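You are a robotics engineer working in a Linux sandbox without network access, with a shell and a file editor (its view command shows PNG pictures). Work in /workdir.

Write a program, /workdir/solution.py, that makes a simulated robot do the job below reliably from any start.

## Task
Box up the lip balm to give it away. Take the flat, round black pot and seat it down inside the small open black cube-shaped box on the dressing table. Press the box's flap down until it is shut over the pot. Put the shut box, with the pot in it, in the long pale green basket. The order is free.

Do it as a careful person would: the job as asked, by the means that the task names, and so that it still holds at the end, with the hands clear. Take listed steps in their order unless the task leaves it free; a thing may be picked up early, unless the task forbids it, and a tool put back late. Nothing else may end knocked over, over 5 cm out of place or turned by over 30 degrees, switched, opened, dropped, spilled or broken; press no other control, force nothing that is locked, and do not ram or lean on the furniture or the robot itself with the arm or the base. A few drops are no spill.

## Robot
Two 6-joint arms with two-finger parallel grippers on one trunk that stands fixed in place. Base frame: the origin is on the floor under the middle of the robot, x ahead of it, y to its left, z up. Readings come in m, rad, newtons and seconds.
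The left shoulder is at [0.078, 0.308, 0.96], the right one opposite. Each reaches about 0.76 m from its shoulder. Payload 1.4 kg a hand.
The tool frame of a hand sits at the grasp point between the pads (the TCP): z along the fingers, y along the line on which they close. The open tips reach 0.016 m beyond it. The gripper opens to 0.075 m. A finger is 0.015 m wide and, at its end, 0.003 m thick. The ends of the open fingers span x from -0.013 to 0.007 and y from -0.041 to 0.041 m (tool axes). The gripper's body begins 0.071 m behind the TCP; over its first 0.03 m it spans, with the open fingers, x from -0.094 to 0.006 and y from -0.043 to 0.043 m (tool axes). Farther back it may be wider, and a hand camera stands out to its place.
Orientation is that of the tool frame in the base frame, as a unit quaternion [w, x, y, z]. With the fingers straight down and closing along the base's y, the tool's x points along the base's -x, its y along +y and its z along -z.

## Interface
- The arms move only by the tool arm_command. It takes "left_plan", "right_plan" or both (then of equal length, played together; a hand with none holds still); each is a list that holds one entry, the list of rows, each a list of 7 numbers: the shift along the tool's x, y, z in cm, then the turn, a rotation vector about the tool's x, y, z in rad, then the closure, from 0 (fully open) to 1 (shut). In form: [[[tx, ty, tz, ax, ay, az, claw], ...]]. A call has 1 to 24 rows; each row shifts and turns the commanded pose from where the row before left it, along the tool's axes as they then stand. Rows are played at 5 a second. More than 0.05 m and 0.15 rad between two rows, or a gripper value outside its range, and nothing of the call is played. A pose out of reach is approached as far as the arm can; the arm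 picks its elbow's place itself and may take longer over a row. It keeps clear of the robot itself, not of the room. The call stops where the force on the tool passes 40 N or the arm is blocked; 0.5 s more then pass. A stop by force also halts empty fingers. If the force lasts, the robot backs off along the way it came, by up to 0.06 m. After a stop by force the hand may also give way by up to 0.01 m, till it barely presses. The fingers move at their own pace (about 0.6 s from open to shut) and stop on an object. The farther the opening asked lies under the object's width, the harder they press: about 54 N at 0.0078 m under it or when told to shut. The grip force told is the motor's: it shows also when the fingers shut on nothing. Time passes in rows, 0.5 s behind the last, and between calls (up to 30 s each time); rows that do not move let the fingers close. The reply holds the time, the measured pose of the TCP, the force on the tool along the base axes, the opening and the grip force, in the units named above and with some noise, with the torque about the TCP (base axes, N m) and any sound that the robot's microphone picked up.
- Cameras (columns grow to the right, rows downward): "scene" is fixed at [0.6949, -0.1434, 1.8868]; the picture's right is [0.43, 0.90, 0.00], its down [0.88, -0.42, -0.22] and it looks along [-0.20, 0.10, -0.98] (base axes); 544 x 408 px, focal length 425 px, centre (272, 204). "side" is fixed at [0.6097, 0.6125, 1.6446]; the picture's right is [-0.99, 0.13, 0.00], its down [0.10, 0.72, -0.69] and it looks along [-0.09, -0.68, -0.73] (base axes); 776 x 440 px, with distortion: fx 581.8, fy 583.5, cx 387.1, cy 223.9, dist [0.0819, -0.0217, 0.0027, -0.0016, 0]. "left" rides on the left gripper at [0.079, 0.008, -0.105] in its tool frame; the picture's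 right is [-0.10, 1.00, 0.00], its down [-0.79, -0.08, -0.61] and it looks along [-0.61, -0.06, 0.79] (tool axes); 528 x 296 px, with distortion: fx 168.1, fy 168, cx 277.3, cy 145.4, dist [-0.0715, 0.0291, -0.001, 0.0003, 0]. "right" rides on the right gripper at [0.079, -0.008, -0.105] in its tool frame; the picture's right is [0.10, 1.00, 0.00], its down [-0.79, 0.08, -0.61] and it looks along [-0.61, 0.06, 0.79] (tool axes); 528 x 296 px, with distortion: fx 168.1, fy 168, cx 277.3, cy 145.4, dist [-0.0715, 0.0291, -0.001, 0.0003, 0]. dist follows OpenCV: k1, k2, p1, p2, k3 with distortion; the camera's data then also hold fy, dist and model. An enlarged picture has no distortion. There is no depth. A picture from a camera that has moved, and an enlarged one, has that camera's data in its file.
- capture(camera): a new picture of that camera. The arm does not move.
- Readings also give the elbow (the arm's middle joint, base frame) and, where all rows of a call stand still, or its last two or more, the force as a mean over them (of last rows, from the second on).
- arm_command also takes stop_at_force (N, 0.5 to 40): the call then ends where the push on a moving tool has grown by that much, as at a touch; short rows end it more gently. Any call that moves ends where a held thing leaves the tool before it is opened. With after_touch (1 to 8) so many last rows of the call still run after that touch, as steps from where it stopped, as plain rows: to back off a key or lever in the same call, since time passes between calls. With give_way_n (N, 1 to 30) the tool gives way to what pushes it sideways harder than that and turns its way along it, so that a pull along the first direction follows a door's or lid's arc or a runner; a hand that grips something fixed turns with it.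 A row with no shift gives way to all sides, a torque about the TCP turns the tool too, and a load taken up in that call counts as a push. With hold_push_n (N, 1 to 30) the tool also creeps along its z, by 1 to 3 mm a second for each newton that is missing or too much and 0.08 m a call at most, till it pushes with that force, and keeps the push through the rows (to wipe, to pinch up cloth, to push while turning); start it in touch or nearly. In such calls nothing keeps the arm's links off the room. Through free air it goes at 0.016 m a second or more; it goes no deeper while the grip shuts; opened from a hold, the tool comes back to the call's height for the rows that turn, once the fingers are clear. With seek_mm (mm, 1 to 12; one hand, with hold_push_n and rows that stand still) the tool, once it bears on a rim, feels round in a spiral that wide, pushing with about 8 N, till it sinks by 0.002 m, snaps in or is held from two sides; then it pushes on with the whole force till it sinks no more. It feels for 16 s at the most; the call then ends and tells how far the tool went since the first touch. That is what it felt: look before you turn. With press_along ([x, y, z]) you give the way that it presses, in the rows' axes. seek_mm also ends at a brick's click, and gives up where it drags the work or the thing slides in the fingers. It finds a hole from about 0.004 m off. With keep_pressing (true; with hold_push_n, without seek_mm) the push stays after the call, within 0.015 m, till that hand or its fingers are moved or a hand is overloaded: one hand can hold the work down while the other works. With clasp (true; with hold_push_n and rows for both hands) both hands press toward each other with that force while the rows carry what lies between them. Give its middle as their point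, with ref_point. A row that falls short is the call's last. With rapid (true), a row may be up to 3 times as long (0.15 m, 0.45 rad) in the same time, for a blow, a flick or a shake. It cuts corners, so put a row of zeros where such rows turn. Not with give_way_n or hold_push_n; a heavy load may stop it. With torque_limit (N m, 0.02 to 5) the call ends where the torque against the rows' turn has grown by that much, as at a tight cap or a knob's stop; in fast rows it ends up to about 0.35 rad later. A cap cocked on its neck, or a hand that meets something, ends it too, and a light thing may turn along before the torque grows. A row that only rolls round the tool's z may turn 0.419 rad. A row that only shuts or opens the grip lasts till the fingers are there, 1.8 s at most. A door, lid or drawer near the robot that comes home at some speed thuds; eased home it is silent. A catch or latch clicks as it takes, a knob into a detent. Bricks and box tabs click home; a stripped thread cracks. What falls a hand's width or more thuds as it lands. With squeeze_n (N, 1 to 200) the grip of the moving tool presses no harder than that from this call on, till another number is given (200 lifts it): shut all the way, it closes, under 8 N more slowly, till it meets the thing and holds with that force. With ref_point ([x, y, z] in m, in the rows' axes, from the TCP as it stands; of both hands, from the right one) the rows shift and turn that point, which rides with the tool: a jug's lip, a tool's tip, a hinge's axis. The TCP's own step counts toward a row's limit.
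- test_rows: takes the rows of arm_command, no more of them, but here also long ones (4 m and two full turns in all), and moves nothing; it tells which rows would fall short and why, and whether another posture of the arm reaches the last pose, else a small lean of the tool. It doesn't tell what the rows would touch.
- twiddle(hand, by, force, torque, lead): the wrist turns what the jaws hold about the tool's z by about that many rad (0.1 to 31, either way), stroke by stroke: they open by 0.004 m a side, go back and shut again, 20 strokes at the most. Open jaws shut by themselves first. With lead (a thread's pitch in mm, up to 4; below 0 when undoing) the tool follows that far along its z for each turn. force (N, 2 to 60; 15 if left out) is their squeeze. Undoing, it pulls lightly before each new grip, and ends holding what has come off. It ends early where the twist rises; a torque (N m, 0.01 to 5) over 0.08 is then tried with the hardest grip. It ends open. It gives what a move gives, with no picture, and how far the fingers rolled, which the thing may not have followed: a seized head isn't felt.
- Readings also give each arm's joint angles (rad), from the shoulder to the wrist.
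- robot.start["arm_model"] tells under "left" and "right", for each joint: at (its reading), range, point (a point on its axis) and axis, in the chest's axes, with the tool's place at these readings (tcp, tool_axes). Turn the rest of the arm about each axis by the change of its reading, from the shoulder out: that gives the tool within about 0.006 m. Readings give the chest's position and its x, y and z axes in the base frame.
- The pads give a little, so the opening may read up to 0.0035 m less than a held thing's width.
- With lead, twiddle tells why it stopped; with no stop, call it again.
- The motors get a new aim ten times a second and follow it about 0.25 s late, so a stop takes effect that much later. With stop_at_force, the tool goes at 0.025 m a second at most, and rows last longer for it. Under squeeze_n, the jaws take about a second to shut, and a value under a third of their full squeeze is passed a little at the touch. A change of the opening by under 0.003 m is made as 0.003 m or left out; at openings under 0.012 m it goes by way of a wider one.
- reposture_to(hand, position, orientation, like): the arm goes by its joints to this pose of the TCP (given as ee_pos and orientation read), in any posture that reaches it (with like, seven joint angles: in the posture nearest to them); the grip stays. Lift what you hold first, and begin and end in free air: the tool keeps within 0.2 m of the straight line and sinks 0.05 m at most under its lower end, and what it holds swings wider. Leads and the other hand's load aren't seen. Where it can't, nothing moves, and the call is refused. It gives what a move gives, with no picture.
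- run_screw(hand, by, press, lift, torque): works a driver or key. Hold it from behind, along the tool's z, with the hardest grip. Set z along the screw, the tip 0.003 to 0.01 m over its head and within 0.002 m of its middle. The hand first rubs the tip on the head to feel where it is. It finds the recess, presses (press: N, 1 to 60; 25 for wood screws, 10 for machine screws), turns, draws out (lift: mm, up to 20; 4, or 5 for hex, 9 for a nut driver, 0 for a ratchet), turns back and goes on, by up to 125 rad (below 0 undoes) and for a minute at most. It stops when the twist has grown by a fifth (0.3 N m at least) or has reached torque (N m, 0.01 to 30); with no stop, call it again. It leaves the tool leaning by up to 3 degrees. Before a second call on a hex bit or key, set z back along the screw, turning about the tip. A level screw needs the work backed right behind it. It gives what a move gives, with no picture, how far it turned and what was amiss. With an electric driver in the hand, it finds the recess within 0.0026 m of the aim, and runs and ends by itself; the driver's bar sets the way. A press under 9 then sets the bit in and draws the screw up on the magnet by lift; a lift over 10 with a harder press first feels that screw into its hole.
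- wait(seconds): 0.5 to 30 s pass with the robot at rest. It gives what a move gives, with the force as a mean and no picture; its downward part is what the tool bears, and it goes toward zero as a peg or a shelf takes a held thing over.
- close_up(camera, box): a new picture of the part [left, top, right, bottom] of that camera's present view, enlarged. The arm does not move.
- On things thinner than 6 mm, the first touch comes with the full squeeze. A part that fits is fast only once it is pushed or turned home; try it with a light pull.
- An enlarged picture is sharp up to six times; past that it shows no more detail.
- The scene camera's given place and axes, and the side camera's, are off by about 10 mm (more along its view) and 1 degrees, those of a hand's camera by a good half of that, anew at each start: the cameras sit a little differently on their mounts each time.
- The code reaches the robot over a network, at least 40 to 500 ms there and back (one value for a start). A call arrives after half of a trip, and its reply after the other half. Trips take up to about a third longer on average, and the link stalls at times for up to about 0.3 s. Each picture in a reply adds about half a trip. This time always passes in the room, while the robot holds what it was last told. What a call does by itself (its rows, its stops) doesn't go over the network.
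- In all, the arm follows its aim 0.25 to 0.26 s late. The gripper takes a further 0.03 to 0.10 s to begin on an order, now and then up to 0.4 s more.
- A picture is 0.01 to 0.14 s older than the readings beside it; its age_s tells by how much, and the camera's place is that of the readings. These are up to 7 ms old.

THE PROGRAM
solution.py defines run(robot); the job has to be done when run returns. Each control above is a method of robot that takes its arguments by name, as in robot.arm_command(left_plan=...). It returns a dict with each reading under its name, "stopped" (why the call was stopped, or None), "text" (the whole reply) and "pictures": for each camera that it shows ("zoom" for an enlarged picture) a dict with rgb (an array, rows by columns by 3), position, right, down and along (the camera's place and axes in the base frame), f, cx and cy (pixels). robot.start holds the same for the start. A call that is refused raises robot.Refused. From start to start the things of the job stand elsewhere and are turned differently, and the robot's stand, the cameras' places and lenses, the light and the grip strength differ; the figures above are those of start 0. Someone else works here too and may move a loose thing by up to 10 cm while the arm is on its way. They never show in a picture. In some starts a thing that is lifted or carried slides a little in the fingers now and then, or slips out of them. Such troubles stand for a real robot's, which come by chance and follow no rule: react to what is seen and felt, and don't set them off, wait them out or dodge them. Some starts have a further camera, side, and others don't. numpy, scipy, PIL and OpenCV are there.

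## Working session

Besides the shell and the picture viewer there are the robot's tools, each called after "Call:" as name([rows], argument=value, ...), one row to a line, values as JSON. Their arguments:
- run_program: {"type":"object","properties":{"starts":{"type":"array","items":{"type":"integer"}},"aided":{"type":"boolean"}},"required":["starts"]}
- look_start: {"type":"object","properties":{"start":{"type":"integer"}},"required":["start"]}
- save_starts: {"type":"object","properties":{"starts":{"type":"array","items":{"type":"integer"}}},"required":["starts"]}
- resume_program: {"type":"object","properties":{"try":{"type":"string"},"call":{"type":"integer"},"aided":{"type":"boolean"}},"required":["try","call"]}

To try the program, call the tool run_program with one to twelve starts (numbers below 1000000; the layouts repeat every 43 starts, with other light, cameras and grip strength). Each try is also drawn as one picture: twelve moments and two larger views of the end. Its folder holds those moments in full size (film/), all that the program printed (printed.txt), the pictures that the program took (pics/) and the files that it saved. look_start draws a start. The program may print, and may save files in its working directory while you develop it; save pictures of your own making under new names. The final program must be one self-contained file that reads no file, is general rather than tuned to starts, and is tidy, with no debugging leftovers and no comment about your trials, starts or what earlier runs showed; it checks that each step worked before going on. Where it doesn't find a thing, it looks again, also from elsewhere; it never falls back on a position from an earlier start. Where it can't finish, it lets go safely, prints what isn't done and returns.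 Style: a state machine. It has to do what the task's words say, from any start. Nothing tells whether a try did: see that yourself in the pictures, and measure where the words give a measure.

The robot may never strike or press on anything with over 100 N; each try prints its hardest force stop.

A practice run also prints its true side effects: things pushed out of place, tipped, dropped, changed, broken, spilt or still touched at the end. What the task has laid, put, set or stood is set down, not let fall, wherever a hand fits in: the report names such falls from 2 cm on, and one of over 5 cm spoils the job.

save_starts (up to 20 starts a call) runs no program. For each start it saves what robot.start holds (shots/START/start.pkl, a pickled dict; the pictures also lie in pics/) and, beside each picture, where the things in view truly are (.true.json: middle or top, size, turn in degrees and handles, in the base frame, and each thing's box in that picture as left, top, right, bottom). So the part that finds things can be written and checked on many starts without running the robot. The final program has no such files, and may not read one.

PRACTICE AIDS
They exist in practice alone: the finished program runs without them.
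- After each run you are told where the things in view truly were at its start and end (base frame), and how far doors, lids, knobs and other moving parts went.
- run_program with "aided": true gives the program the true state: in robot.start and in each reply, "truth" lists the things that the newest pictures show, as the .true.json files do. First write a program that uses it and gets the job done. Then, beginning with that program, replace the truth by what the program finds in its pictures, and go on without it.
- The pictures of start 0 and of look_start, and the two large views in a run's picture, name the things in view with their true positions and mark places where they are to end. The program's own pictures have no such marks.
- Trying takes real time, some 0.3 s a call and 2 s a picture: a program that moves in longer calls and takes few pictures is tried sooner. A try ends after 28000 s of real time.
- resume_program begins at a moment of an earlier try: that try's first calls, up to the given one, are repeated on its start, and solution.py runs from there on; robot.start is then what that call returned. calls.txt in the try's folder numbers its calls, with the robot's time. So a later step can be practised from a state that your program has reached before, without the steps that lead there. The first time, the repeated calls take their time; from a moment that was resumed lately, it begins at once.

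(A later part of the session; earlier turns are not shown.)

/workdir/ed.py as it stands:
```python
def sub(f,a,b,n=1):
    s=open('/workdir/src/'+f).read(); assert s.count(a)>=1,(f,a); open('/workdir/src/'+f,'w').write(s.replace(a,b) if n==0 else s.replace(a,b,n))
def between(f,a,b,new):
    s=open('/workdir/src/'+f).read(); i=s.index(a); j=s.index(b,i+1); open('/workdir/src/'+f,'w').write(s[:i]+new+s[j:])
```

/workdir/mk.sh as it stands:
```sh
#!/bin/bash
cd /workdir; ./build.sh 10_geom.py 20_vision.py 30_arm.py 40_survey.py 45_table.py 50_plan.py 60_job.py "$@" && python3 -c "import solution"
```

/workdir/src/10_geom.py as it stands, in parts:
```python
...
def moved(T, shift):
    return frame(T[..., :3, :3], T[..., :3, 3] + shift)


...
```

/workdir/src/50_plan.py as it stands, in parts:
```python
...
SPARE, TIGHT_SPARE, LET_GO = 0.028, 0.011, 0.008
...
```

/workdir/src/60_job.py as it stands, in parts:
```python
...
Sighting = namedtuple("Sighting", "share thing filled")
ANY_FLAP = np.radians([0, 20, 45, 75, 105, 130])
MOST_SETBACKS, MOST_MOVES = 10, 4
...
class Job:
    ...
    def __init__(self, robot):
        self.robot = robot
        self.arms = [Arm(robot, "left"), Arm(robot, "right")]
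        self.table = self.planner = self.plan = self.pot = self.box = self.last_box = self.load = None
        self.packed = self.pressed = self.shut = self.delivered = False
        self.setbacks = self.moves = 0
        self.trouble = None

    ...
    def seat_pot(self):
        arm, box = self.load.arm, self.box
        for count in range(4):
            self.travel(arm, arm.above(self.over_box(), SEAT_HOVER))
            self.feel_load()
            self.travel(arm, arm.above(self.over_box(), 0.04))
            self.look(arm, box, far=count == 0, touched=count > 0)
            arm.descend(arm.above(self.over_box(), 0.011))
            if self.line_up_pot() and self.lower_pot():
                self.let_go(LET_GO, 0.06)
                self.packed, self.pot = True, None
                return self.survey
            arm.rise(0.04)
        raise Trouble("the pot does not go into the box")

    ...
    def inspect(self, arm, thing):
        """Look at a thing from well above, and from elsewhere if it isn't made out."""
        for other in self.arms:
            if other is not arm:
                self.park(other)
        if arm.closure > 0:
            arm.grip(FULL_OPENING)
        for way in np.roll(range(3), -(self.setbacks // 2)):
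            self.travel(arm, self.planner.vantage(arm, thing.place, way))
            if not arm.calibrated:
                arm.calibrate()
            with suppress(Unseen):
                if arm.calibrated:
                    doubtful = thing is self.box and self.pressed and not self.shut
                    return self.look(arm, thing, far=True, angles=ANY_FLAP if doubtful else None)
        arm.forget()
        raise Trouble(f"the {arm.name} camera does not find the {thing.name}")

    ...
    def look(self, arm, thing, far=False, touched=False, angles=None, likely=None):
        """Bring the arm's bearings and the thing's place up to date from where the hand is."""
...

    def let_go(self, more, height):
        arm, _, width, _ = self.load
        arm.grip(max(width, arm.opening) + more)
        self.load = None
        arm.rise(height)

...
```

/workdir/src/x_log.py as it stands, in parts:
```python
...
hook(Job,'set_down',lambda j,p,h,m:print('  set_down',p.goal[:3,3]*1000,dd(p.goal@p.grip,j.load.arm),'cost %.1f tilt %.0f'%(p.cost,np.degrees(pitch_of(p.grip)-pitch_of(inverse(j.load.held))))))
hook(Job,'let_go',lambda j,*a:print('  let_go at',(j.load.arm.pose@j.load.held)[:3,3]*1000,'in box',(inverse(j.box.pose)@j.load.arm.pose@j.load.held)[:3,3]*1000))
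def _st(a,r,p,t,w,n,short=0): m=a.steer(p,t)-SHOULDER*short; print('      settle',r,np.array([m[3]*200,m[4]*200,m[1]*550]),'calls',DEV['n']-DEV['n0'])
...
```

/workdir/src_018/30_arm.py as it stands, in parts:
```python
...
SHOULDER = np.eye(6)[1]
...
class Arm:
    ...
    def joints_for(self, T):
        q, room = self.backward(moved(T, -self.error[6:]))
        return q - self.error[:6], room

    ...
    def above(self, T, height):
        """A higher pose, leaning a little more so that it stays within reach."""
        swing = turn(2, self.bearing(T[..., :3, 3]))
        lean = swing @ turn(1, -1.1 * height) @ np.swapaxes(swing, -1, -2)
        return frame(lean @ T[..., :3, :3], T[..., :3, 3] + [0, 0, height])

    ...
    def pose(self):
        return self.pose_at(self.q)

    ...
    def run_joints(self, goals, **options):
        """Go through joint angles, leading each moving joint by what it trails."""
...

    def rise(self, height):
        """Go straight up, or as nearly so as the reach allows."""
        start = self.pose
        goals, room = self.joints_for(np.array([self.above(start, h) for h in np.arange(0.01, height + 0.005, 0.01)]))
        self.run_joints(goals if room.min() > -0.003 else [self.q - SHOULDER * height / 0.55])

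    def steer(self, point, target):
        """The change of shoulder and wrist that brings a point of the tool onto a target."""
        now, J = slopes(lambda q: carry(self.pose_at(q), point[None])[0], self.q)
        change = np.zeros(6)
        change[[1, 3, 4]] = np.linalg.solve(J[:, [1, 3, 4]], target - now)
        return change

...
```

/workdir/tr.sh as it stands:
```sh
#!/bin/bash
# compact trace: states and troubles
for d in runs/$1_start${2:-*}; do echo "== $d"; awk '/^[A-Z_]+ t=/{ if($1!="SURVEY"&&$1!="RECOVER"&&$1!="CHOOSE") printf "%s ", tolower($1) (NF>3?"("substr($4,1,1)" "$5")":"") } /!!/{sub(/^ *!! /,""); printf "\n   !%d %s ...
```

View /tmp/a.png

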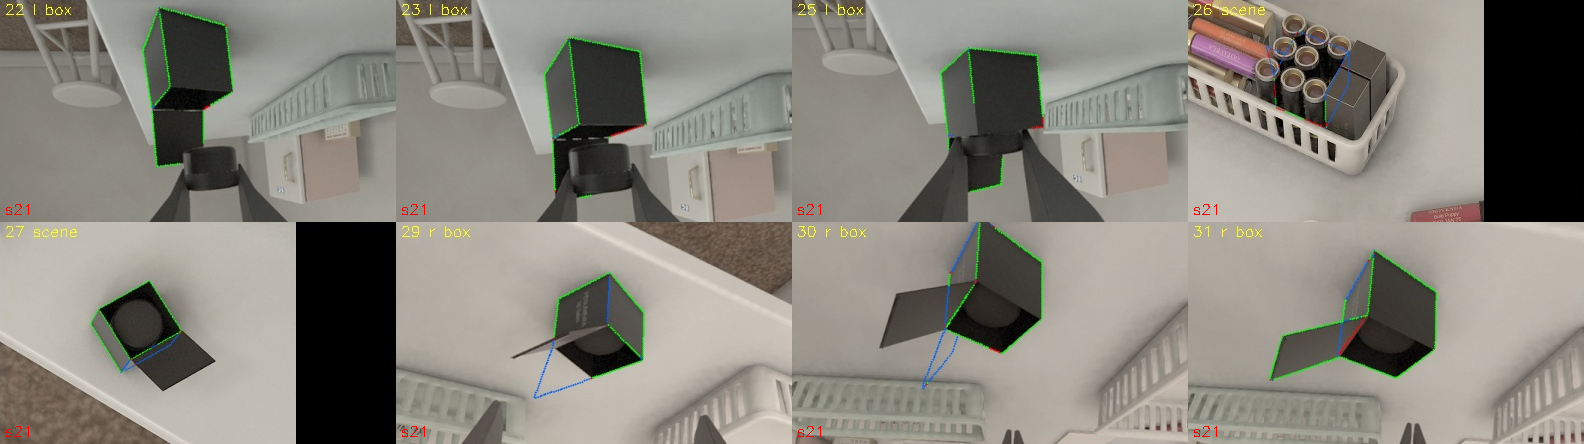

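```bash
cd /workdir && cat > /tmp/e.py <<'EOF'
from ed import *
between('30_arm.py','    def rise(self, height):','    def steer','''    def rise(self, height, slant=0):
        """Go up, with this sideways shift for each metre, or as nearly so as the reach allows."""
        way = [moved(self.above(self.pose, h), h * slant) for h in np.arange(0.01, height + 0.005, 0.01)]
        goals, room = self.joints_for(np.array(way))
        self.run_joints(goals if room.min() > -0.003 else [self.q - SHOULDER * height / 0.55])

''')
sub('60_job.py','self.let_go(LET_GO, 0.06)','self.let_go(LET_GO, 0.06, slant=-0.5 * box.pose[:3, 0])')
sub('60_job.py','def let_go(self, more, height):','def let_go(self, more, height, slant=0):')
sub('60_job.py','''        self.load = None
        arm.rise(height)
''','''        self.load = None
        arm.rise(height, slant)
''')
sub('60_job.py','[0, 20, 45, 75, 105, 130])','[0, 20, 45, 75, 105, 130, 155])')
sub('60_job.py','''                    doubtful = thing is self.box and self.pressed and not self.shut
                    return self.look(arm, thing, far=True, angles=ANY_FLAP if doubtful else None)
''','''                    return self.look(arm, thing, far=True, angles=angles)
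''')
sub('60_job.py','''        for way in np.roll(range(3)''','''        angles = None
        if thing is self.box and self.packed and not self.shut:
            angles = ANY_FLAP if self.pressed else ANY_FLAP[ANY_FLAP > 1]
        for way in np.roll(range(3)''')
sub('x_log.py',"lambda j,*a:print('  let_go at'","lambda j,*a,**k:print('  let_go at'")
EOF
python3 /tmp/e.py; ./mk.sh x_log.py
```

```text
(no output)
```

Call:
run_program(starts=[20,29,30,31,32,33,34,35,36,37], aided=true)

```text
start 20: the program ran to its end; ended at 254 s after 122 calls; force stops 0; side effects: none; picture: runs/020_start20/film.png
truly, at the start (base frame, m): lip balm pot middle [0.58, 0.25, 0.764], turned -90.0 degrees; lip balm box middle [0.666, 0.024, 0.77], turned -153.0 degrees; lip balm box flap middle [0.678, 0.0, 0.813], turned to 105.0 degrees (shut 0.0, open 170.0); give away basket top [0.673, -0.106, 0.752], turned 178.0 degrees
truly, at the end (base frame, m): lip balm pot middle [0.597, -0.103, 0.766], turned -92.0 degrees; lip balm box middle [0.597, -0.102, 0.773], turned -92.0 degrees; lip balm box flap middle [0.597, -0.102, 0.794], turned to -0.0 degrees (shut 0.0, open 170.0); give away basket top [0.673, -0.106, 0.752], turned 178.0 degrees
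truly, parts that move: lip balm box flap turns from 0 (shut) to 170 (open) degrees: 105 at the start, -0 to 105 on the way, -0 at the end; lipstick carton flap turns from 0 (shut) to 170 (open) degrees: -0 at the start, -0 to -0 on the way, -0 at the end; lipstick carton flap turns from 0 (shut) to 170 (open) degrees: -0 at the start, -0 to -0 on the way, -0 at the end; parcel scale tare button slides from 0 (shut) to 2 (open) mm: -0 at the start, -0 to -0 on the way, -0 at the end; lipstick carton flap turns from 0 (shut) to 170 (open) degrees: -0 at the start, -0 to -0 on the way, -0 at the end; right unit top drawer slides from 0 (shut) to 400 (open) mm: 0 at the start, 0 to 0 on the way, 0 at the end; cooler door turns from 0 (shut) to 115 (open) degrees: 0 at the start, 0 to 0 on the way, 0 at the end; right unit second drawer slides from 0 (shut) to 400 (open) mm: 0 at the start, 0 to 0 on the way, 0 at the end
setbacks 0 moves 1 delivered True calls 122

start 29: the program ran to its end; ended at 247 s after 114 calls; force stops 0; side effects: none; picture: runs/020_start29/film.png
truly, at the start (base frame, m): lip balm pot middle [0.58, 0.2, 0.764], turned -90.0 degrees; lip balm box middle [0.643, -0.083, 0.77], turned -19.0 degrees; lip balm box flap middle [0.651, -0.058, 0.813], turned to 105.0 degrees (shut 0.0, open 170.0); give away basket top [0.62, -0.303, 0.752], turned -42.0 degrees; give away basket middle [0.62, -0.303, 0.778], turned -42.0 degrees; balm pot lid middle [0.58, 0.2, 0.774], turned -90.0 degrees; keep basket middle [0.58, 0.2, 0.778], turned -90.0 degrees
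truly, at the end (base frame, m): lip balm pot middle [0.569, -0.251, 0.766], turned -128.0 degrees; lip balm box middle [0.569, -0.252, 0.773], turned -134.0 degrees; lip balm box flap middle [0.569, -0.252, 0.794], turned to -0.0 degrees (shut 0.0, open 170.0); give away basket top [0.62, -0.303, 0.752], turned -42.0 degrees; slim liquid lipstick wand cap middle [0.21, 0.794, 0.652], turned -9.0 degrees; slim liquid lipstick wand cap middle [0.192, 0.796, 0.651], turned 17.0 degrees; slim liquid lipstick wand cap middle [0.2, 0.807, 0.652], turned -47.0 degrees; slim liquid lipstick wand cap middle [0.16, 0.8, 0.652], turned 0.0 degrees; lip palette box middle [0.241, 0.769, 0.64], turned 123.0 degrees
truly, parts that move: lip balm box flap turns from 0 (shut) to 170 (open) degrees: 105 at the start, -0 to 105 on the way, -0 at the end; parcel scale tare button slides from 0 (shut) to 2 (open) mm: -0 at the start, -0 to -0 on the way, -0 at the end; right unit top drawer slides from 0 (shut) to 400 (open) mm: 0 at the start, 0 to 0 on the way, 0 at the end; lipstick carton flap turns from 0 (shut) to 170 (open) degrees: -0 at the start, -0 to -0 on the way, -0 at the end; lipstick carton flap turns from 0 (shut) to 170 (open) degrees: -0 at the start, -0 to -0 on the way, -0 at the end; lipstick carton flap turns from 0 (shut) to 170 (open) degrees: -0 at the start, -0 to -0 on the way, -0 at the end; cooler door turns from 0 (shut) to 115 (open) degrees: 0 at the start, 0 to 0 on the way, 0 at the end; right unit second drawer slides from 0 (shut) to 400 (open) mm: 0 at the start, 0 to 0 on the way, 0 at the end
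setbacks 0 moves 1 delivered True calls 114

start 30: the program ran to its end; ended at 282 s after 133 calls; force stops 0; side effects: none; picture: runs/020_start30/film.png
truly, at the start (base frame, m): lip balm pot middle [0.58, 0.2, 0.764], turned -90.0 degrees; lip balm box middle [0.578, -0.008, 0.77], turned 95.0 degrees; lip balm box flap middle [0.552, -0.01, 0.813], turned to 105.0 degrees (shut 0.0, open 170.0); give away basket top [0.584, -0.176, 0.752], turned 97.0 degrees; give away basket middle [0.584, -0.176, 0.778], turned 97.0 degrees
truly, at the end (base frame, m): lip balm pot middle [0.594, -0.228, 0.766], turned -161.0 degrees; lip balm box middle [0.595, -0.227, 0.773], turned -173.0 degrees; lip balm box flap middle [0.595, -0.227, 0.794], turned to -0.0 degrees (shut 0.0, open 170.0); give away basket top [0.584, -0.176, 0.752], turned 97.0 degrees; slim liquid lipstick wand cap middle [0.21, 0.794, 0.652], turned -9.0 degrees; slim liquid lipstick wand cap middle [0.192, 0.796, 0.651], turned 17.0 degrees
truly, parts that move: lip balm box flap turns from 0 (shut) to 170 (open) degrees: 105 at the start, -0 to 105 on the way, -0 at the end; lipstick carton flap turns from 0 (shut) to 170 (open) degrees: -0 at the start, -0 to -0 on the way, -0 at the end; lipstick twist barrel turns from 0 (shut) to 360 (open) degrees: -0 at the start, -0 to -0 on the way, -0 at the end; lipstick carton flap turns from 0 (shut) to 170 (open) degrees: -0 at the start, -0 to -0 on the way, -0 at the end; lipstick twist barrel turns from 0 (shut) to 360 (open) degrees: -0 at the start, -0 to -0 on the way, -0 at the end; lipstick twist barrel turns from 0 (shut) to 360 (open) degrees: -0 at the start, -0 to -0 on the way, -0 at the end; lipstick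 twist barrel turns from 0 (shut) to 360 (open) degrees: -0 at the start, -0 to -0 on the way, -0 at the end; lipstick carton flap turns from 0 (shut) to 170 (open) degrees: -0 at the start, -0 to -0 on the way, -0 at the end
setbacks 0 moves 1 delivered True calls 133

start 31: the program ran to its end; ended at 376 s after 179 calls; force stops 0; side effects: none; picture: runs/020_start31/film.png
truly, at the start (base frame, m): lip balm pot middle [0.63, 0.2, 0.764], turned -90.0 degrees; lip balm box middle [0.6, 0.003, 0.77], turned 38.0 degrees; lip balm box flap middle [0.584, 0.023, 0.813], turned to 105.0 degrees (shut 0.0, open 170.0); give away basket top [0.736, -0.198, 0.752], turned -39.0 degrees
truly, at the end (base frame, m): lip balm pot middle [0.679, -0.152, 0.766], turned -123.0 degrees; lip balm box middle [0.679, -0.153, 0.773], turned -130.0 degrees; lip balm box flap middle [0.679, -0.153, 0.794], turned to -0.0 degrees (shut 0.0, open 170.0); give away basket top [0.736, -0.198, 0.752], turned -39.0 degrees; slim liquid lipstick wand cap middle [0.242, 0.796, 0.651], turned 17.0 degrees; slim liquid lipstick wand cap middle [0.26, 0.794, 0.652], turned -9.0 degrees; slim liquid lipstick wand cap middle [0.21, 0.8, 0.652], turned 0.0 degrees; slim liquid lipstick wand cap middle [0.25, 0.807, 0.652], turned -47.0 degrees; slim liquid lipstick wand cap middle [0.17, 0.803, 0.652], turned -32.0 degrees; lip palette box middle [0.291, 0.769, 0.64], turned 123.0 degrees
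truly, parts that move: lip balm box flap turns from 0 (shut) to 170 (open) degrees: 105 at the start, -0 to 105.2 on the way, -0 at the end; lipstick carton flap turns from 0 (shut) to 170 (open) degrees: -0 at the start, -0 to -0 on the way, -0 at the end; lipstick bullet slides from 0 (shut) to 16 (open) mm: -0 at the start, -0 to -0 on the way, -0 at the end; lipstick twist barrel turns from 0 (shut) to 360 (open) degrees: -0 at the start, -0 to -0 on the way, -0 at the end; lipstick carton flap turns from 0 (shut) to 170 (open) degrees: -0 at the start, -0 to -0 on the way, -0 at the end; right unit top drawer slides from 0 (shut) to 400 (open) mm: 0 at the start, 0 to 0 on the way, 0 at the end; parcel scale tare button slides from 0 (shut) to 2 (open) mm: -0 at the start, -0 to -0 on the way, -0 at the end; lipstick carton flap turns from 0 (shut) to 170 (open) degrees: -0 at the start, -0 to -0 on the way, -0 at the end
setbacks 1 moves 2 delivered True calls 179

start 32: the program ran to its end; ended at 318 s after 164 calls; force stops 0; side effects: none; picture: runs/020_start32/film.png
truly, at the start (base frame, m): lip balm pot middle [0.58, 0.2, 0.764], turned -90.0 degrees; lip balm box middle [0.55, -0.12, 0.77], turned 93.0 degrees; lip balm box flap middle [0.524, -0.122, 0.813], turned to 105.0 degrees (shut 0.0, open 170.0); give away basket top [0.681, -0.258, 0.752], turned 14.0 degrees; balm pot lid middle [0.58, 0.2, 0.774], turned -90.0 degrees; keep basket middle [0.58, 0.2, 0.778], turned -90.0 degrees
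truly, at the end (base frame, m): lip balm pot middle [0.613, -0.274, 0.766], turned 140.0 degrees; lip balm box middle [0.612, -0.275, 0.773], turned 113.0 degrees; lip balm box flap middle [0.612, -0.275, 0.794], turned to -0.0 degrees (shut 0.0, open 170.0); give away basket top [0.681, -0.258, 0.752], turned 14.0 degrees; keep basket middle [0.58, 0.2, 0.778], turned -90.0 degrees; balm pot lid middle [0.613, -0.274, 0.776], turned 140.0 degrees; give away basket middle [0.681, -0.258, 0.778], turned 14.0 degrees
truly, parts that move: lip balm box flap turns from 0 (shut) to 170 (open) degrees: 105 at the start, -0 to 105.2 on the way, -0 at the end; parcel scale tare button slides from 0 (shut) to 2 (open) mm: -0 at the start, -0 to -0 on the way, -0 at the end; right unit top drawer slides from 0 (shut) to 400 (open) mm: 0 at the start, 0 to 0 on the way, 0 at the end; lipstick carton flap turns from 0 (shut) to 170 (open) degrees: -0 at the start, -0 to -0 on the way, -0 at the end; lipstick carton flap turns from 0 (shut) to 170 (open) degrees: -0 at the start, -0 to -0 on the way, -0 at the end; cooler door turns from 0 (shut) to 115 (open) degrees: 0 at the start, 0 to 0 on the way, 0 at the end; right unit second drawer slides from 0 (shut) to 400 (open) mm: 0 at the start, 0 to 0 on the way, 0 at the end
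setbacks 1 moves 1 delivered True calls 164

start 33: the program ran to its end; ended at 355 s after 165 calls; force stops 0; side effects: none; picture: runs/020_start33/film.png
truly, at the start (base frame, m): lip balm pot middle [0.63, 0.2, 0.764], turned -90.0 degrees; lip balm box middle [0.69, 0.005, 0.77], turned 170.0 degrees; lip balm box flap middle [0.686, -0.021, 0.813], turned to 105.0 degrees (shut 0.0, open 170.0); give away basket top [0.748, -0.278, 0.752], turned 158.0 degrees; slim liquid lipstick wand cap middle [0.26, 0.794, 0.652], turned -9.0 degrees; slim liquid lipstick wand cap middle [0.242, 0.796, 0.651], turned 17.0 degrees
truly, at the end (base frame, m): lip balm pot middle [0.681, -0.248, 0.77], turned 33.0 degrees; lip balm box middle [0.68, -0.248, 0.773], turned -122.0 degrees; lip balm box flap middle [0.68, -0.248, 0.794], turned to -0.0 degrees (shut 0.0, open 170.0); give away basket top [0.75, -0.278, 0.752], turned 158.0 degrees; slim liquid lipstick wand cap middle [0.242, 0.796, 0.651], turned 17.0 degrees; slim liquid lipstick wand cap middle [0.26, 0.794, 0.652], turned -9.0 degrees; slim liquid lipstick wand cap middle [0.21, 0.8, 0.652], turned 0.0 degrees; slim liquid lipstick wand cap middle [0.25, 0.807, 0.652], turned -47.0 degrees; slim liquid lipstick wand cap middle [0.17, 0.803, 0.652], turned -32.0 degrees; lip palette box middle [0.291, 0.769, 0.64], turned 123.0 degrees; slim liquid lipstick wand cap middle [0.22, 0.812, 0.652], turned 35.0 degrees
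truly, parts that move: lip balm box flap turns from 0 (shut) to 170 (open) degrees: 105 at the start, -0 to 105.2 on the way, -0 at the end; lipstick carton flap turns from 0 (shut) to 170 (open) degrees: -0 at the start, -0 to -0 on the way, -0 at the end; lipstick carton flap turns from 0 (shut) to 170 (open) degrees: -0 at the start, -0 to -0 on the way, -0 at the end; lipstick carton flap turns from 0 (shut) to 170 (open) degrees: -0 at the start, -0 to -0 on the way, -0 at the end; parcel scale tare button slides from 0 (shut) to 2 (open) mm: -0 at the start, -0 to -0 on the way, -0 at the end; right unit top drawer slides from 0 (shut) to 400 (open) mm: 0 at the start, 0 to 0 on the way, 0 at the end; cooler door turns from 0 (shut) to 115 (open) degrees: 0 at the start, 0 to 0 on the way, 0 at the end; right unit second drawer slides from 0 (shut) to 400 (open) mm: 0 at the start, 0 to 0 on the way, 0 at the end
setbacks 2 moves 1 delivered True calls 165

start 34: the program ran to its end; ended at 373 s after 180 calls; force stops 0; side effects: none; picture: runs/020_start34/film.png
truly, at the start (base frame, m): lip balm pot middle [0.58, 0.15, 0.764], turned -90.0 degrees; lip balm box middle [0.663, -0.158, 0.77], turned 133.0 degrees; lip balm box flap middle [0.644, -0.176, 0.813], turned to 105.0 degrees (shut 0.0, open 170.0); give away basket top [0.583, -0.34, 0.752], turned -65.0 degrees; give away basket middle [0.583, -0.34, 0.778], turned -65.0 degrees; balm pot lid middle [0.58, 0.15, 0.774], turned -90.0 degrees; keep basket middle [0.58, 0.15, 0.778], turned -90.0 degrees
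truly, at the end (base frame, m): lip balm pot middle [0.566, -0.296, 0.766], turned -132.0 degrees; lip balm box middle [0.566, -0.296, 0.773], turned -155.0 degrees; lip balm box flap middle [0.566, -0.296, 0.794], turned to -0.0 degrees (shut 0.0, open 170.0); give away basket top [0.583, -0.34, 0.752], turned -65.0 degrees; slim liquid lipstick wand cap middle [0.21, 0.744, 0.652], turned -9.0 degrees; slim liquid lipstick wand cap middle [0.192, 0.746, 0.651], turned 17.0 degrees; slim liquid lipstick wand cap middle [0.2, 0.757, 0.652], turned -47.0 degrees; slim liquid lipstick wand cap middle [0.16, 0.75, 0.652], turned 0.0 degrees; lip palette box middle [0.241, 0.719, 0.64], turned 123.0 degrees; slim liquid lipstick wand cap middle [0.186, 0.768, 0.652], turned -83.0 degrees; slim liquid lipstick wand cap middle [0.17, 0.762, 0.652], turned 35.0 degrees; slim liquid lipstick wand cap middle [0.12, 0.753, 0.652], turned -32.0 degrees; give away basket middle [0.583, -0.34, 0.778], turned -65.0 degrees; short liquid lipstick wand cap middle [0.213, 0.765, 0.642], turned -7.0 degrees; slim liquid lipstick wand cap middle [0.244, 0.779, 0.65], turned 50.0 degrees; slim liquid lipstick wand cap middle [0.21, 0.78, 0.652], turned -41.0 degrees
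truly, parts that move: lip balm box flap turns from 0 (shut) to 170 (open) degrees: 105 at the start, -0 to 105.1 on the way, -0 at the end; parcel scale tare button slides from 0 (shut) to 2 (open) mm: -0 at the start, -0 to -0 on the way, -0 at the end; lipstick carton flap turns from 0 (shut) to 170 (open) degrees: -0 at the start, -0 to -0 on the way, -0 at the end; lipstick carton flap turns from 0 (shut) to 170 (open) degrees: -0 at the start, -0 to -0 on the way, -0 at the end; right unit top drawer slides from 0 (shut) to 400 (open) mm: 0 at the start, 0 to 0 on the way, 0 at the end; lipstick carton flap turns from 0 (shut) to 170 (open) degrees: -0 at the start, -0 to -0 on the way, -0 at the end; cooler door turns from 0 (shut) to 115 (open) degrees: 0 at the start, 0 to 0 on the way, 0 at the end; right unit second drawer slides from 0 (shut) to 400 (open) mm: 0 at the start, 0 to 0 on the way, 0 at the end
setbacks 2 moves 1 delivered True calls 180

start 35: the program ran to its end; ended at 248 s after 127 calls; force stops 0; side effects: none; picture: runs/020_start35/film.png
truly, at the start (base frame, m): lip balm pot middle [0.58, 0.25, 0.764], turned -90.0 degrees; lip balm box middle [0.572, 0.075, 0.77], turned -123.0 degrees; lip balm box flap middle [0.594, 0.061, 0.813], turned to 105.0 degrees (shut 0.0, open 170.0); give away basket top [0.597, -0.119, 0.752], turned -156.0 degrees; give away basket middle [0.597, -0.119, 0.778], turned -156.0 degrees
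truly, at the end (base frame, m): lip balm pot middle [0.531, -0.146, 0.766], turned 123.0 degrees; lip balm box middle [0.531, -0.147, 0.773], turned 113.0 degrees; lip balm box flap middle [0.531, -0.147, 0.794], turned to -0.0 degrees (shut 0.0, open 170.0); give away basket top [0.598, -0.119, 0.752], turned -156.0 degrees
truly, parts that move: lip balm box flap turns from 0 (shut) to 170 (open) degrees: 105 at the start, -0 to 105 on the way, -0 at the end; lipstick carton flap turns from 0 (shut) to 170 (open) degrees: -0 at the start, -0 to -0 on the way, -0 at the end; lipstick bullet slides from 0 (shut) to 16 (open) mm: -0 at the start, -0 to -0 on the way, -0 at the end; lipstick twist barrel turns from 0 (shut) to 360 (open) degrees: -0 at the start, -0 to -0 on the way, -0 at the end; lipstick carton flap turns from 0 (shut) to 170 (open) degrees: -0 at the start, -0 to -0 on the way, -0 at the end; lipstick twist barrel turns from 0 (shut) to 360 (open) degrees: -0 at the start, -0 to -0 on the way, -0 at the end; lipstick twist barrel turns from 0 (shut) to 360 (open) degrees: -0 at the start, -0 to -0 on the way, -0 at the end; right unit top drawer slides from 0 (shut) to 400 (open) mm: 0 at the start, 0 to 0 on the way, 0 at the end
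setbacks 1 moves 0 delivered True calls 127

start 36: the program ran to its end; ended at 372 s after 181 calls; force stops 0; side effects: none; picture: runs/020_start36/film.png
truly, at the start (base frame, m): lip balm pot middle [0.58, 0.25, 0.764], turned -90.0 degrees; lip balm box middle [0.542, -0.01, 0.77], turned 84.0 degrees; lip balm box flap middle [0.516, -0.007, 0.813], turned to 105.0 degrees (shut 0.0, open 170.0); give away basket top [0.702, -0.191, 0.752], turned -3.0 degrees; balm pot lid middle [0.58, 0.25, 0.774], turned -90.0 degrees; keep basket middle [0.58, 0.25, 0.778], turned -90.0 degrees
truly, at the end (base frame, m): lip balm pot middle [0.654, -0.189, 0.766], turned -169.0 degrees; lip balm box middle [0.655, -0.189, 0.773], turned 177.0 degrees; lip balm box flap middle [0.655, -0.189, 0.794], turned to 0.0 degrees (shut 0.0, open 170.0); give away basket top [0.702, -0.191, 0.752], turned -3.0 degrees
truly, parts that move: lip balm box flap turns from 0 (shut) to 170 (open) degrees: 105 at the start, -0 to 105 on the way, 0 at the end; parcel scale tare button slides from 0 (shut) to 2 (open) mm: -0 at the start, -0 to -0 on the way, -0 at the end; right unit top drawer slides from 0 (shut) to 400 (open) mm: 0 at the start, 0 to 0 on the way, 0 at the end; lipstick carton flap turns from 0 (shut) to 170 (open) degrees: -0 at the start, -0 to -0 on the way, -0 at the end; lipstick carton flap turns from 0 (shut) to 170 (open) degrees: -0 at the start, -0 to -0 on the way, -0 at the end; cooler door turns from 0 (shut) to 115 (open) degrees: 0 at the start, 0 to 0 on the way, 0 at the end; right unit second drawer slides from 0 (shut) to 400 (open) mm: 0 at the start, 0 to 0 on the way, 0 at the end
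setbacks 2 moves 1 delivered True calls 181

start 37: the program ran to its end; ended at 802 s after 390 calls; force stops 0; side effects: none; picture: runs/020_start37/film.png
truly, at the start (base frame, m): lip balm pot middle [0.63, 0.15, 0.764], turned -90.0 degrees; lip balm box middle [0.528, -0.143, 0.77], turned -144.0 degrees; lip balm box flap middle [0.543, -0.164, 0.813], turned to 105.0 degrees (shut 0.0, open 170.0); give away basket top [0.719, -0.315, 0.752], turned -160.0 degrees; slim liquid lipstick wand cap middle [0.26, 0.744, 0.652], turned -9.0 degrees
truly, at the end (base frame, m): lip balm pot middle [0.649, -0.347, 0.773], turned -149.0 degrees; lip balm box middle [0.648, -0.343, 0.774], turned 51.0 degrees; lip balm box flap middle [0.638, -0.325, 0.774], turned to 0.0 degrees (shut 0.0, open 170.0); give away basket top [0.72, -0.316, 0.752], turned -160.0 degrees; slim liquid lipstick wand cap middle [0.26, 0.744, 0.652], turned -9.0 degrees; slim liquid lipstick wand cap middle [0.242, 0.746, 0.651], turned 17.0 degrees; slim liquid lipstick wand cap middle [0.21, 0.75, 0.652], turned 0.0 degrees; slim liquid lipstick wand cap middle [0.25, 0.757, 0.652], turned -47.0 degrees; slim liquid lipstick wand cap middle [0.22, 0.762, 0.652], turned 35.0 degrees; lip palette box middle [0.291, 0.719, 0.64], turned 123.0 degrees; slim liquid lipstick wand cap middle [0.17, 0.753, 0.652], turned -32.0 degrees; slim liquid lipstick wand cap middle [0.236, 0.768, 0.652], turned -83.0 degrees; short liquid lipstick wand cap middle [0.185, 0.754, 0.64], turned 19.0 degrees; slim liquid lipstick wand cap middle [0.26, 0.78, 0.652], turned -41.0 degrees; slim liquid lipstick wand cap middle [0.243, 0.781, 0.652], turned 32.0 degrees; slim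 liquid lipstick wand cap middle [0.294, 0.779, 0.65], turned 50.0 degrees
truly, parts that move: lip balm box flap turns from 0 (shut) to 170 (open) degrees: 105 at the start, -0 to 105 on the way, 0 at the end; lipstick carton flap turns from 0 (shut) to 170 (open) degrees: -0 at the start, -0 to -0 on the way, -0 at the end; lipstick carton flap turns from 0 (shut) to 170 (open) degrees: -0 at the start, -0 to -0 on the way, -0 at the end; right unit top drawer slides from 0 (shut) to 400 (open) mm: 0 at the start, 0 to 0 on the way, 0 at the end; parcel scale tare button slides from 0 (shut) to 2 (open) mm: -0 at the start, -0 to -0 on the way, -0 at the end; cooler door turns from 0 (shut) to 115 (open) degrees: 0 at the start, 0 to 0 on the way, 0 at the end; lipstick carton flap turns from 0 (shut) to 170 (open) degrees: -0 at the start, -0 to -0 on the way, -0 at the end; right unit second drawer slides from 0 (shut) to 400 (open) mm: 0 at the start, 0 to 0 on the way, 0 at the end
setbacks 8 moves 0 delivered True calls 390
```

```bash
cd /workdir && ./tr.sh 020 '3[1-7]'; grep -n "slid\|take \|lowered\|let_go\|!!\|says\|  pot " runs/020_start33/out.txt | cut -c1-250
```

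```text
== runs/020_start31
get_bearings move_box(r 13.8) 
   !26 Unseen in take: the right camera does not find the box
get_bearings move_box(r 18.1) move_box(r 4.5) fetch_pot(l 0.0) seat_pot shut_flap(r 0.5) deliver(r 2.2) finish Done: the pot is in the shut box, and the box is in the green basket.
== runs/020_start32
get_bearings move_box(r 5.7) fetch_pot(l 0.6) seat_pot shut_flap(r 0.3) deliver(r 1.8) 
   !114 Unseen in deliver: the right camera does not find the basket
deliver(r 1.7) search finish Done: the pot is in the shut box, and the box is in the green basket.
== runs/020_start33
get_bearings move_box(l 12.6) fetch_pot(l 0.8) seat_pot 
   !58 Slipped in seat_pot: the left arm was stopped: stopped in row 9 (left hand): the held thing left the tool; the commanded pose is n
fetch_pot(l 2.4) seat_pot shut_flap(r 0.2) deliver(r 2.7) 
   !128 Trouble in take: the box is not where it was
get_bearings deliver(r 4.1) finish Done: the pot is in the shut box, and the box is in the green basket.
== runs/020_start34
get_bearings move_box(r 4.8) 
   !26 Unseen in take: the right camera does not find the box
get_bearings move_box(r 3.7) fetch_pot(l 0.1) seat_pot shut_flap(r 0.3) 
   !113 Unseen in shut_flap: the right camera does not find the box
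get_bearings shut_flap(r 0.0) deliver(r 0.4) finish Done: the pot is in the shut box, and the box is in the green basket.
== runs/020_start35
get_bearings fetch_pot(l 0.2) seat_pot shut_flap(l 0.4) deliver(r 2.3) 
   !92 Slipped in take: the right arm was stopped: stopped in row 5 (right hand): the held thing left the tool; the commanded pose is now
deliver(r 2.3) finish Done: the pot is in the shut box, and the box is in the green basket.
== runs/020_start36
get_bearings move_box(r 6.7) fetch_pot(l 0.6) seat_pot shut_flap(r 0.3) deliver(r 3.1) 
   !116 Unseen in deliver: the right camera does not find the basket
deliver(r 3.2) 
   !140 Unseen in deliver: the right camera does not find the basket
deliver(r 4.1) finish Done: the pot is in the shut box, and the box is in the green basket.
== runs/020_start37
get_bearings fetch_pot(l 0.6) seat_pot shut_flap(r 0.3) deliver(r 3.3) 
   !92 Unseen in deliver: the right camera does not find the basket
deliver(r 2.9) 
   !111 Trouble in take: the box is not where it was
get_bearings deliver(r 2.9) 
   !135 Trouble in take: the box is not where it was
get_bearings deliver(r 2.9) 
get_bearings deliver(r 3.5) 
get_bearings deliver(r 3.4) 
   !236 Slipped in deliver: the right arm was stopped: stopped in row 8 (right hand): the held thing left the tool; the commanded pose is 
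get_bearings deliver(r 3.2) 
   !269 Slipped in deliver: the right arm was stopped: stopped in row 19 (right hand): the held thing left the tool; the commanded pose is
search get_bearings get_bearings shut_flap(r 0.0) shut_flap(r 1.1) search deliver(r 4.2) search finish Done: the pot is in the shut box, and the box is in the green basket.
5:  pot [601.  213.5 752. ] box (array([662.9,  19.6, 750. ]), -99, 105, array([92.5, 32.8, 36.2, 32.1])) packed False shut False | pot=([0.63, 0.2, 0.764], -90.0, 0) box=([0.69, 0.005, 0.77], 170.0, 0) flap=105.0
19:  pot [601.  213.5 752. ] box (array([662.9,  19.5, 750. ]), -99, 105, array([91.6, 33.3, 36.4, 33. ])) packed False shut False | pot=([0.63, 0.2, 0.764], -90.0, 0) box=([0.69, 0.005, 0.77], 170.0, 0) flap=105.0
24:  take box p60 sw25 tip [-21.1   0.   32. ]
32:      slid [-1.   3.1  0.6 -0.1 -0.2 -0.6] tip [-20.6   0.8  31.4] pitch 60 w 0.9 pot=([0.63, 0.2, 0.764], -90.0, 0) box=([0.694, 0.006, 0.798], -180.0, 2) flap=105.1
34:  let_go at [539.2  -1.6 752.4] in box [ 0.  -0.   2.4]
41:  pot [601.  213.5 752. ] box (array([541.1,  -1.7, 750. ]), -60, 106, array([82.1, 50.2, 37.9,  9.7])) packed False shut False | pot=([0.63, 0.2, 0.764], -90.0, 0) box=([0.568, -0.015, 0.77], -150.0, 0) flap=105.2
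48:  take pot p35 sw0 tip [-1.5  0.2 12. ]
54:      slid [-0.2 -0.1  0.8  0.2 -0.1 -0. ] tip [ 4.4  0.1 13.1] pitch 36 w 35.9 pot=([0.626, 0.202, 0.815], -90.0, 2) box=([0.568, -0.015, 0.77], -150.0, 0) flap=105.2
57:   says ['stopped in row 9 (left hand): the held thing left the tool; the commanded pose is now the measured one']
58:  !! Slipped in seat_pot: the left arm was stopped: stopped in row 9 (left hand): the held thing left the tool; the commanded pose is now the measured one
66:  pot [606.5 123.1 752. ] box (array([541.1,  -1.7, 750. ]), -60, 105, array([96.4, 50.3, 37.9, 10.4])) packed False shut False | pot=([0.635, 0.109, 0.768], 1.0, 180) box=([0.568, -0.015, 0.77], -150.0, 0) flap=105.2
73:  take pot p40 sw-40 tip [-0.8  1.3 12. ]
80:      slid [-0.1  1.3  1.8  1.5  0.2 -0. ] tip [-0.   1.7  9.6] pitch 41 w 35.9 pot=([0.631, 0.109, 0.82], 1.0, 178) box=([0.568, -0.015, 0.77], -150.0, 0) flap=105.2
84:      slid [-0.2  0.4 -2.5  0.7  0.4 -0. ] tip [ 0.   1.4 12.1] pitch 42 w 35.7 pot=([0.569, -0.016, 0.883], 4.0, 175) box=([0.568, -0.015, 0.77], -150.0, 0) flap=105.2
97:      lowered True [-0.  -0.2 31.7] box moved [-0.8  0.8  0.1 -0.1  0.4 -0.1] pot=([0.568, -0.016, 0.797], 5.0, 179) box=([0.568, -0.015, 0.77], -150.0, 0) flap=105.2
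98:  let_go at [541.4  -1.  781.8] in box [-0.6  0.6 31.8]
104:  pot None box (array([541.2,  -2.2, 750. ]), -60, 104, array([92.8, 48.1, 43.9, 10. ])) packed True shut False | pot=([0.569, -0.016, 0.767], 5.0, 180) box=([0.568, -0.015, 0.77], -150.0, 0) flap=105.2
111:   says ['heard: click']
116:  pot None box (array([542.1,  -2.7, 750. ]), 30, 0, False) packed True shut True | pot=([0.569, -0.016, 0.767], 4.0, 180) box=([0.568, -0.015, 0.77], -150.0, 0) flap=-0.0
123:  take box p50 sw-1 tip [ 0.  8. 32.]
128:  !! Trouble in take: the box is not where it was
132:  pot None box (array([542.1,  -2.7, 750. ]), 30, 0, False) packed True shut True | pot=([0.569, -0.016, 0.767], 4.0, 180) box=([0.568, -0.015, 0.77], -150.0, 0) flap=-0.0
138:  pot None box (array([542.1,  -2.7, 750. ]), 30, 0, False) packed True shut True | pot=([0.569, -0.016, 0.767], 4.0, 180) box=([0.568, -0.015, 0.77], -150.0, 0) flap=-0.0
145:  take box p55 sw-2 tip [ 0.  8. 32.]
153:      slid [ 0.1  2.   1.   4.  -0.  -1. ] tip [-0.1 11.1 31.3] pitch 51 w 42.8 pot=([0.566, -0.019, 0.788], 3.0, 180) box=([0.565, -0.018, 0.791], -152.0, 0) flap=0.0
157:      slid [ 0.2 -0.  -0.  -0.  -0.1 -0.4] tip [-0.3 11.  31.3] pitch 51 w 42.8 pot=([0.682, -0.251, 0.835], 33.0, 176) box=([0.681, -0.251, 0.838], -122.0, 4) flap=-0.0
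159:  let_go at [ 661.9 -235.6  755.7] in box [0.  0.  3.7]
162:  pot None box (array([ 655.8, -232.7,  752. ]), 59, 0, False) packed True shut True | pot=([0.681, -0.248, 0.77], 33.0, 180) box=([0.68, -0.248, 0.773], -122.0, 0) flap=-0.0
```

```bash
cd /workdir && sed -n '78,135p' runs/020_start37/out.txt | grep -v "filled\|settle\|scene" | cut -c1-200; for s in 32 36; do grep -B8 '!! Unseen in deliver' runs/020_start$s/out.txt | grep "basket\|slid"| cut -c1-200; done; grep -B5 '!! Trouble in take' runs/020_start33/out.txt | cut -c1-200
```

```text
    #28 r basket 0.56 hits 84 fl 0 sd [0.9 0.6 0.8]
      miss [23.9 -5.  -9.8 -0.5  2.1 -0.7] yaw 20
    #29 r box 1.05 hits 164 fl 2 sd [0.2 0.6 0.5]
      miss [-13.6 -14.    6.1   0.7   0.4   1.4] yaw -54
  take box p40 sw21 tip [ 0.  0. 32.]
    #30 r box 0.87 hits 154 fl -2 sd [0.2 0.5 0.2]
      miss [ 3.6 -1.1  0.8  3.5 -0.5 -0.8] yaw -54
    #31 r box 1.10 hits 173 fl -2 sd [0.2 0.4 0.2]
      miss [ 0.4  0.5 -0.2  1.  -0.4  0. ] yaw -54
      grip moved hand [-0.   0.2 -0.1]
    #32 held 0.98 0.98 0.98 0.70 0.97 0.97 0.47 0.93 hits 146 fl -1 sd [0.3 0.4 0.2]
      slid [-0.2  2.2 -0.5  1.5  0.4  0.2] tip [ 0.  -0.7 32.9] pitch 39 w 42.6 pot=([0.529, -0.155, 0.79], -120.0, 1) box=([0.529, -0.153, 0.797], -144.0, 1) flap=0.0
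    #33 r basket 0.62 hits 34 fl 0 sd [0.8 1.2 1. ]
  !! Unseen in deliver: the right camera does not find the basket
RECOVER t=184 real=207 
  set_down [ 542.9 -167.6  750. ] p39 sw21 cost 0.1 tilt 0
  let_go at [ 547.9 -167.6  754.5] in box [-0.   0.   4.5]
SURVEY t=198 real=225 
  pot None box (array([ 547.9, -168.8,  750. ]), -55, 0, False) packed True shut True | pot=([0.535, -0.156, 0.763], -120.0, 0) box=([0.536, -0.154, 0.77], -144.0, 0) flap=-0.0
CHOOSE t=205 real=234 
DELIVER t=205 real=235 right 2.9 w=0.0432
    #36 r basket 0.66 hits 94 fl 0 sd [0.9 0.4 0.8]
      miss [ 28.6 -13.4 -23.7  -1.    0.3   0.8] yaw 20
    #37 r box 0.96 hits 150 fl 0 sd [0.1 0.5 0.4]
      miss [-20.  -20.1  20.3  -0.3   0.2   0.4] yaw -55
  take box p50 sw20 tip [ 0.  8. 32.]
    #38 r box 1.08 hits 174 fl -2 sd [0.2 0.4 0.2]
      miss [ 5.4  4.1 -0.6  1.  -0.4 -0.7] yaw -55
    #39 r box 0.92 hits 164 fl 0 sd [0.4 0.2 0.1]
      miss [-0.3 -1.8 -1.3 -7.   0.4  0.8] yaw -55
  !! Trouble in take: the box is not where it was
RECOVER t=228 real=253 
SURVEY t=228 real=253 
  pot None box (array([ 547.9, -168.8,  750. ]), -55, 0, False) packed True shut True | pot=([0.535, -0.156, 0.763], -120.0, 0) box=([0.536, -0.154, 0.77], -144.0, 0) flap=-0.0
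GET_BEARINGS t=239 real=265 
    #42 r box 0.89 hits 142 fl -4 sd [0.4 0.5 0.7]
      miss [-18.7  -5.1  -2.8  -2.   -1.6   5. ] yaw -55
SURVEY t=252 real=275 
  pot None box (array([ 547.9, -168.8,  750. ]), -55, 0, False) packed True shut True | pot=([0.535, -0.156, 0.763], -120.0, 0) box=([0.536, -0.154, 0.77], -144.0, 0) flap=-0.0
CHOOSE t=252 real=279 
DELIVER t=252 real=279 right 2.9 w=0.0432
    #45 r basket 0.77 hits 98 fl 0 sd [0.7 0.7 0.5]
      miss [-6.8  6.3 -1.4  0.3  0.8  1.2] yaw 20
    #46 r box 0.79 hits 128 fl -2 sd [0.3 0.5 0.5]
      miss [ 3.9  5.4 -0.7 -3.2 -0.6  0.9] yaw -55
  take box p50 sw21 tip [ 0.  8. 32.]
    #47 r box 1.06 hits 179 fl -2 sd [0.2 0.4 0.1]
      miss [ 5.7  0.8 -0.4  2.9 -0.1  0.7] yaw -54
    #48 r box 0.94 hits 167 fl 0 sd [0.4 0.2 0.1]
      miss [-0.1 -2.1 -2.  -8.  -0.1  0.1] yaw -54
  !! Trouble in take: the box is not where it was
      slid [ 0.2  0.2  0.1 -1.3 -0.3 -0.5] tip [-0.1  5.1 27.6] pitch 27 w 42.8 pot=([0.509, -0.043, 0.788], -125.0, 1) box=([0.509, -0.043, 0.795], -151.0, 1) flap=-0.0
    #40 r basket 0.17 hits 23 fl 0 sd [0.8 1.7 3.9]
  !! Unseen in deliver: the right camera does not find the basket
      slid [-0.  -0.3  0.6  2.   0.2 -0.2] tip [-0.1  0.3 29.5] pitch 28 w 42.8 pot=([0.504, -0.051, 0.79], -134.0, 1) box=([0.506, -0.051, 0.797], -148.0, 1) flap=0.0
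    #40 r basket 0.75 hits 36 fl 0 sd [1.1 1.9 1.1]
  !! Unseen in deliver: the right camera does not find the basket
      slid [ 1.2 -0.1 -0.9 -0.1 -2.2 -0.1] tip [-0.3  0.  30.7] pitch 32 w 42.8 pot=([0.509, -0.052, 0.79], -135.0, 1) box=([0.51, -0.052, 0.797], -148.0, 1) flap=0.1
    #48 r basket 0.75 hits 36 fl 0 sd [1.2 1.6 1.5]
  !! Unseen in deliver: the right camera does not find the basket
  take box p50 sw-1 tip [ 0.  8. 32.]
    #41 r box 0.91 hits 154 fl -2 sd [0.2 0.4 0.2]
      miss [-3.2 -0.4  0.5  1.6  0.3 -0.7] yaw -60
    #42 r box 0.93 hits 165 fl 0 sd [0.4 0.2 0.1]
      miss [-0.5 -2.3 -1.2 -7.1  0.4  0.3] yaw -60
  !! Trouble in take: the box is not where it was
```

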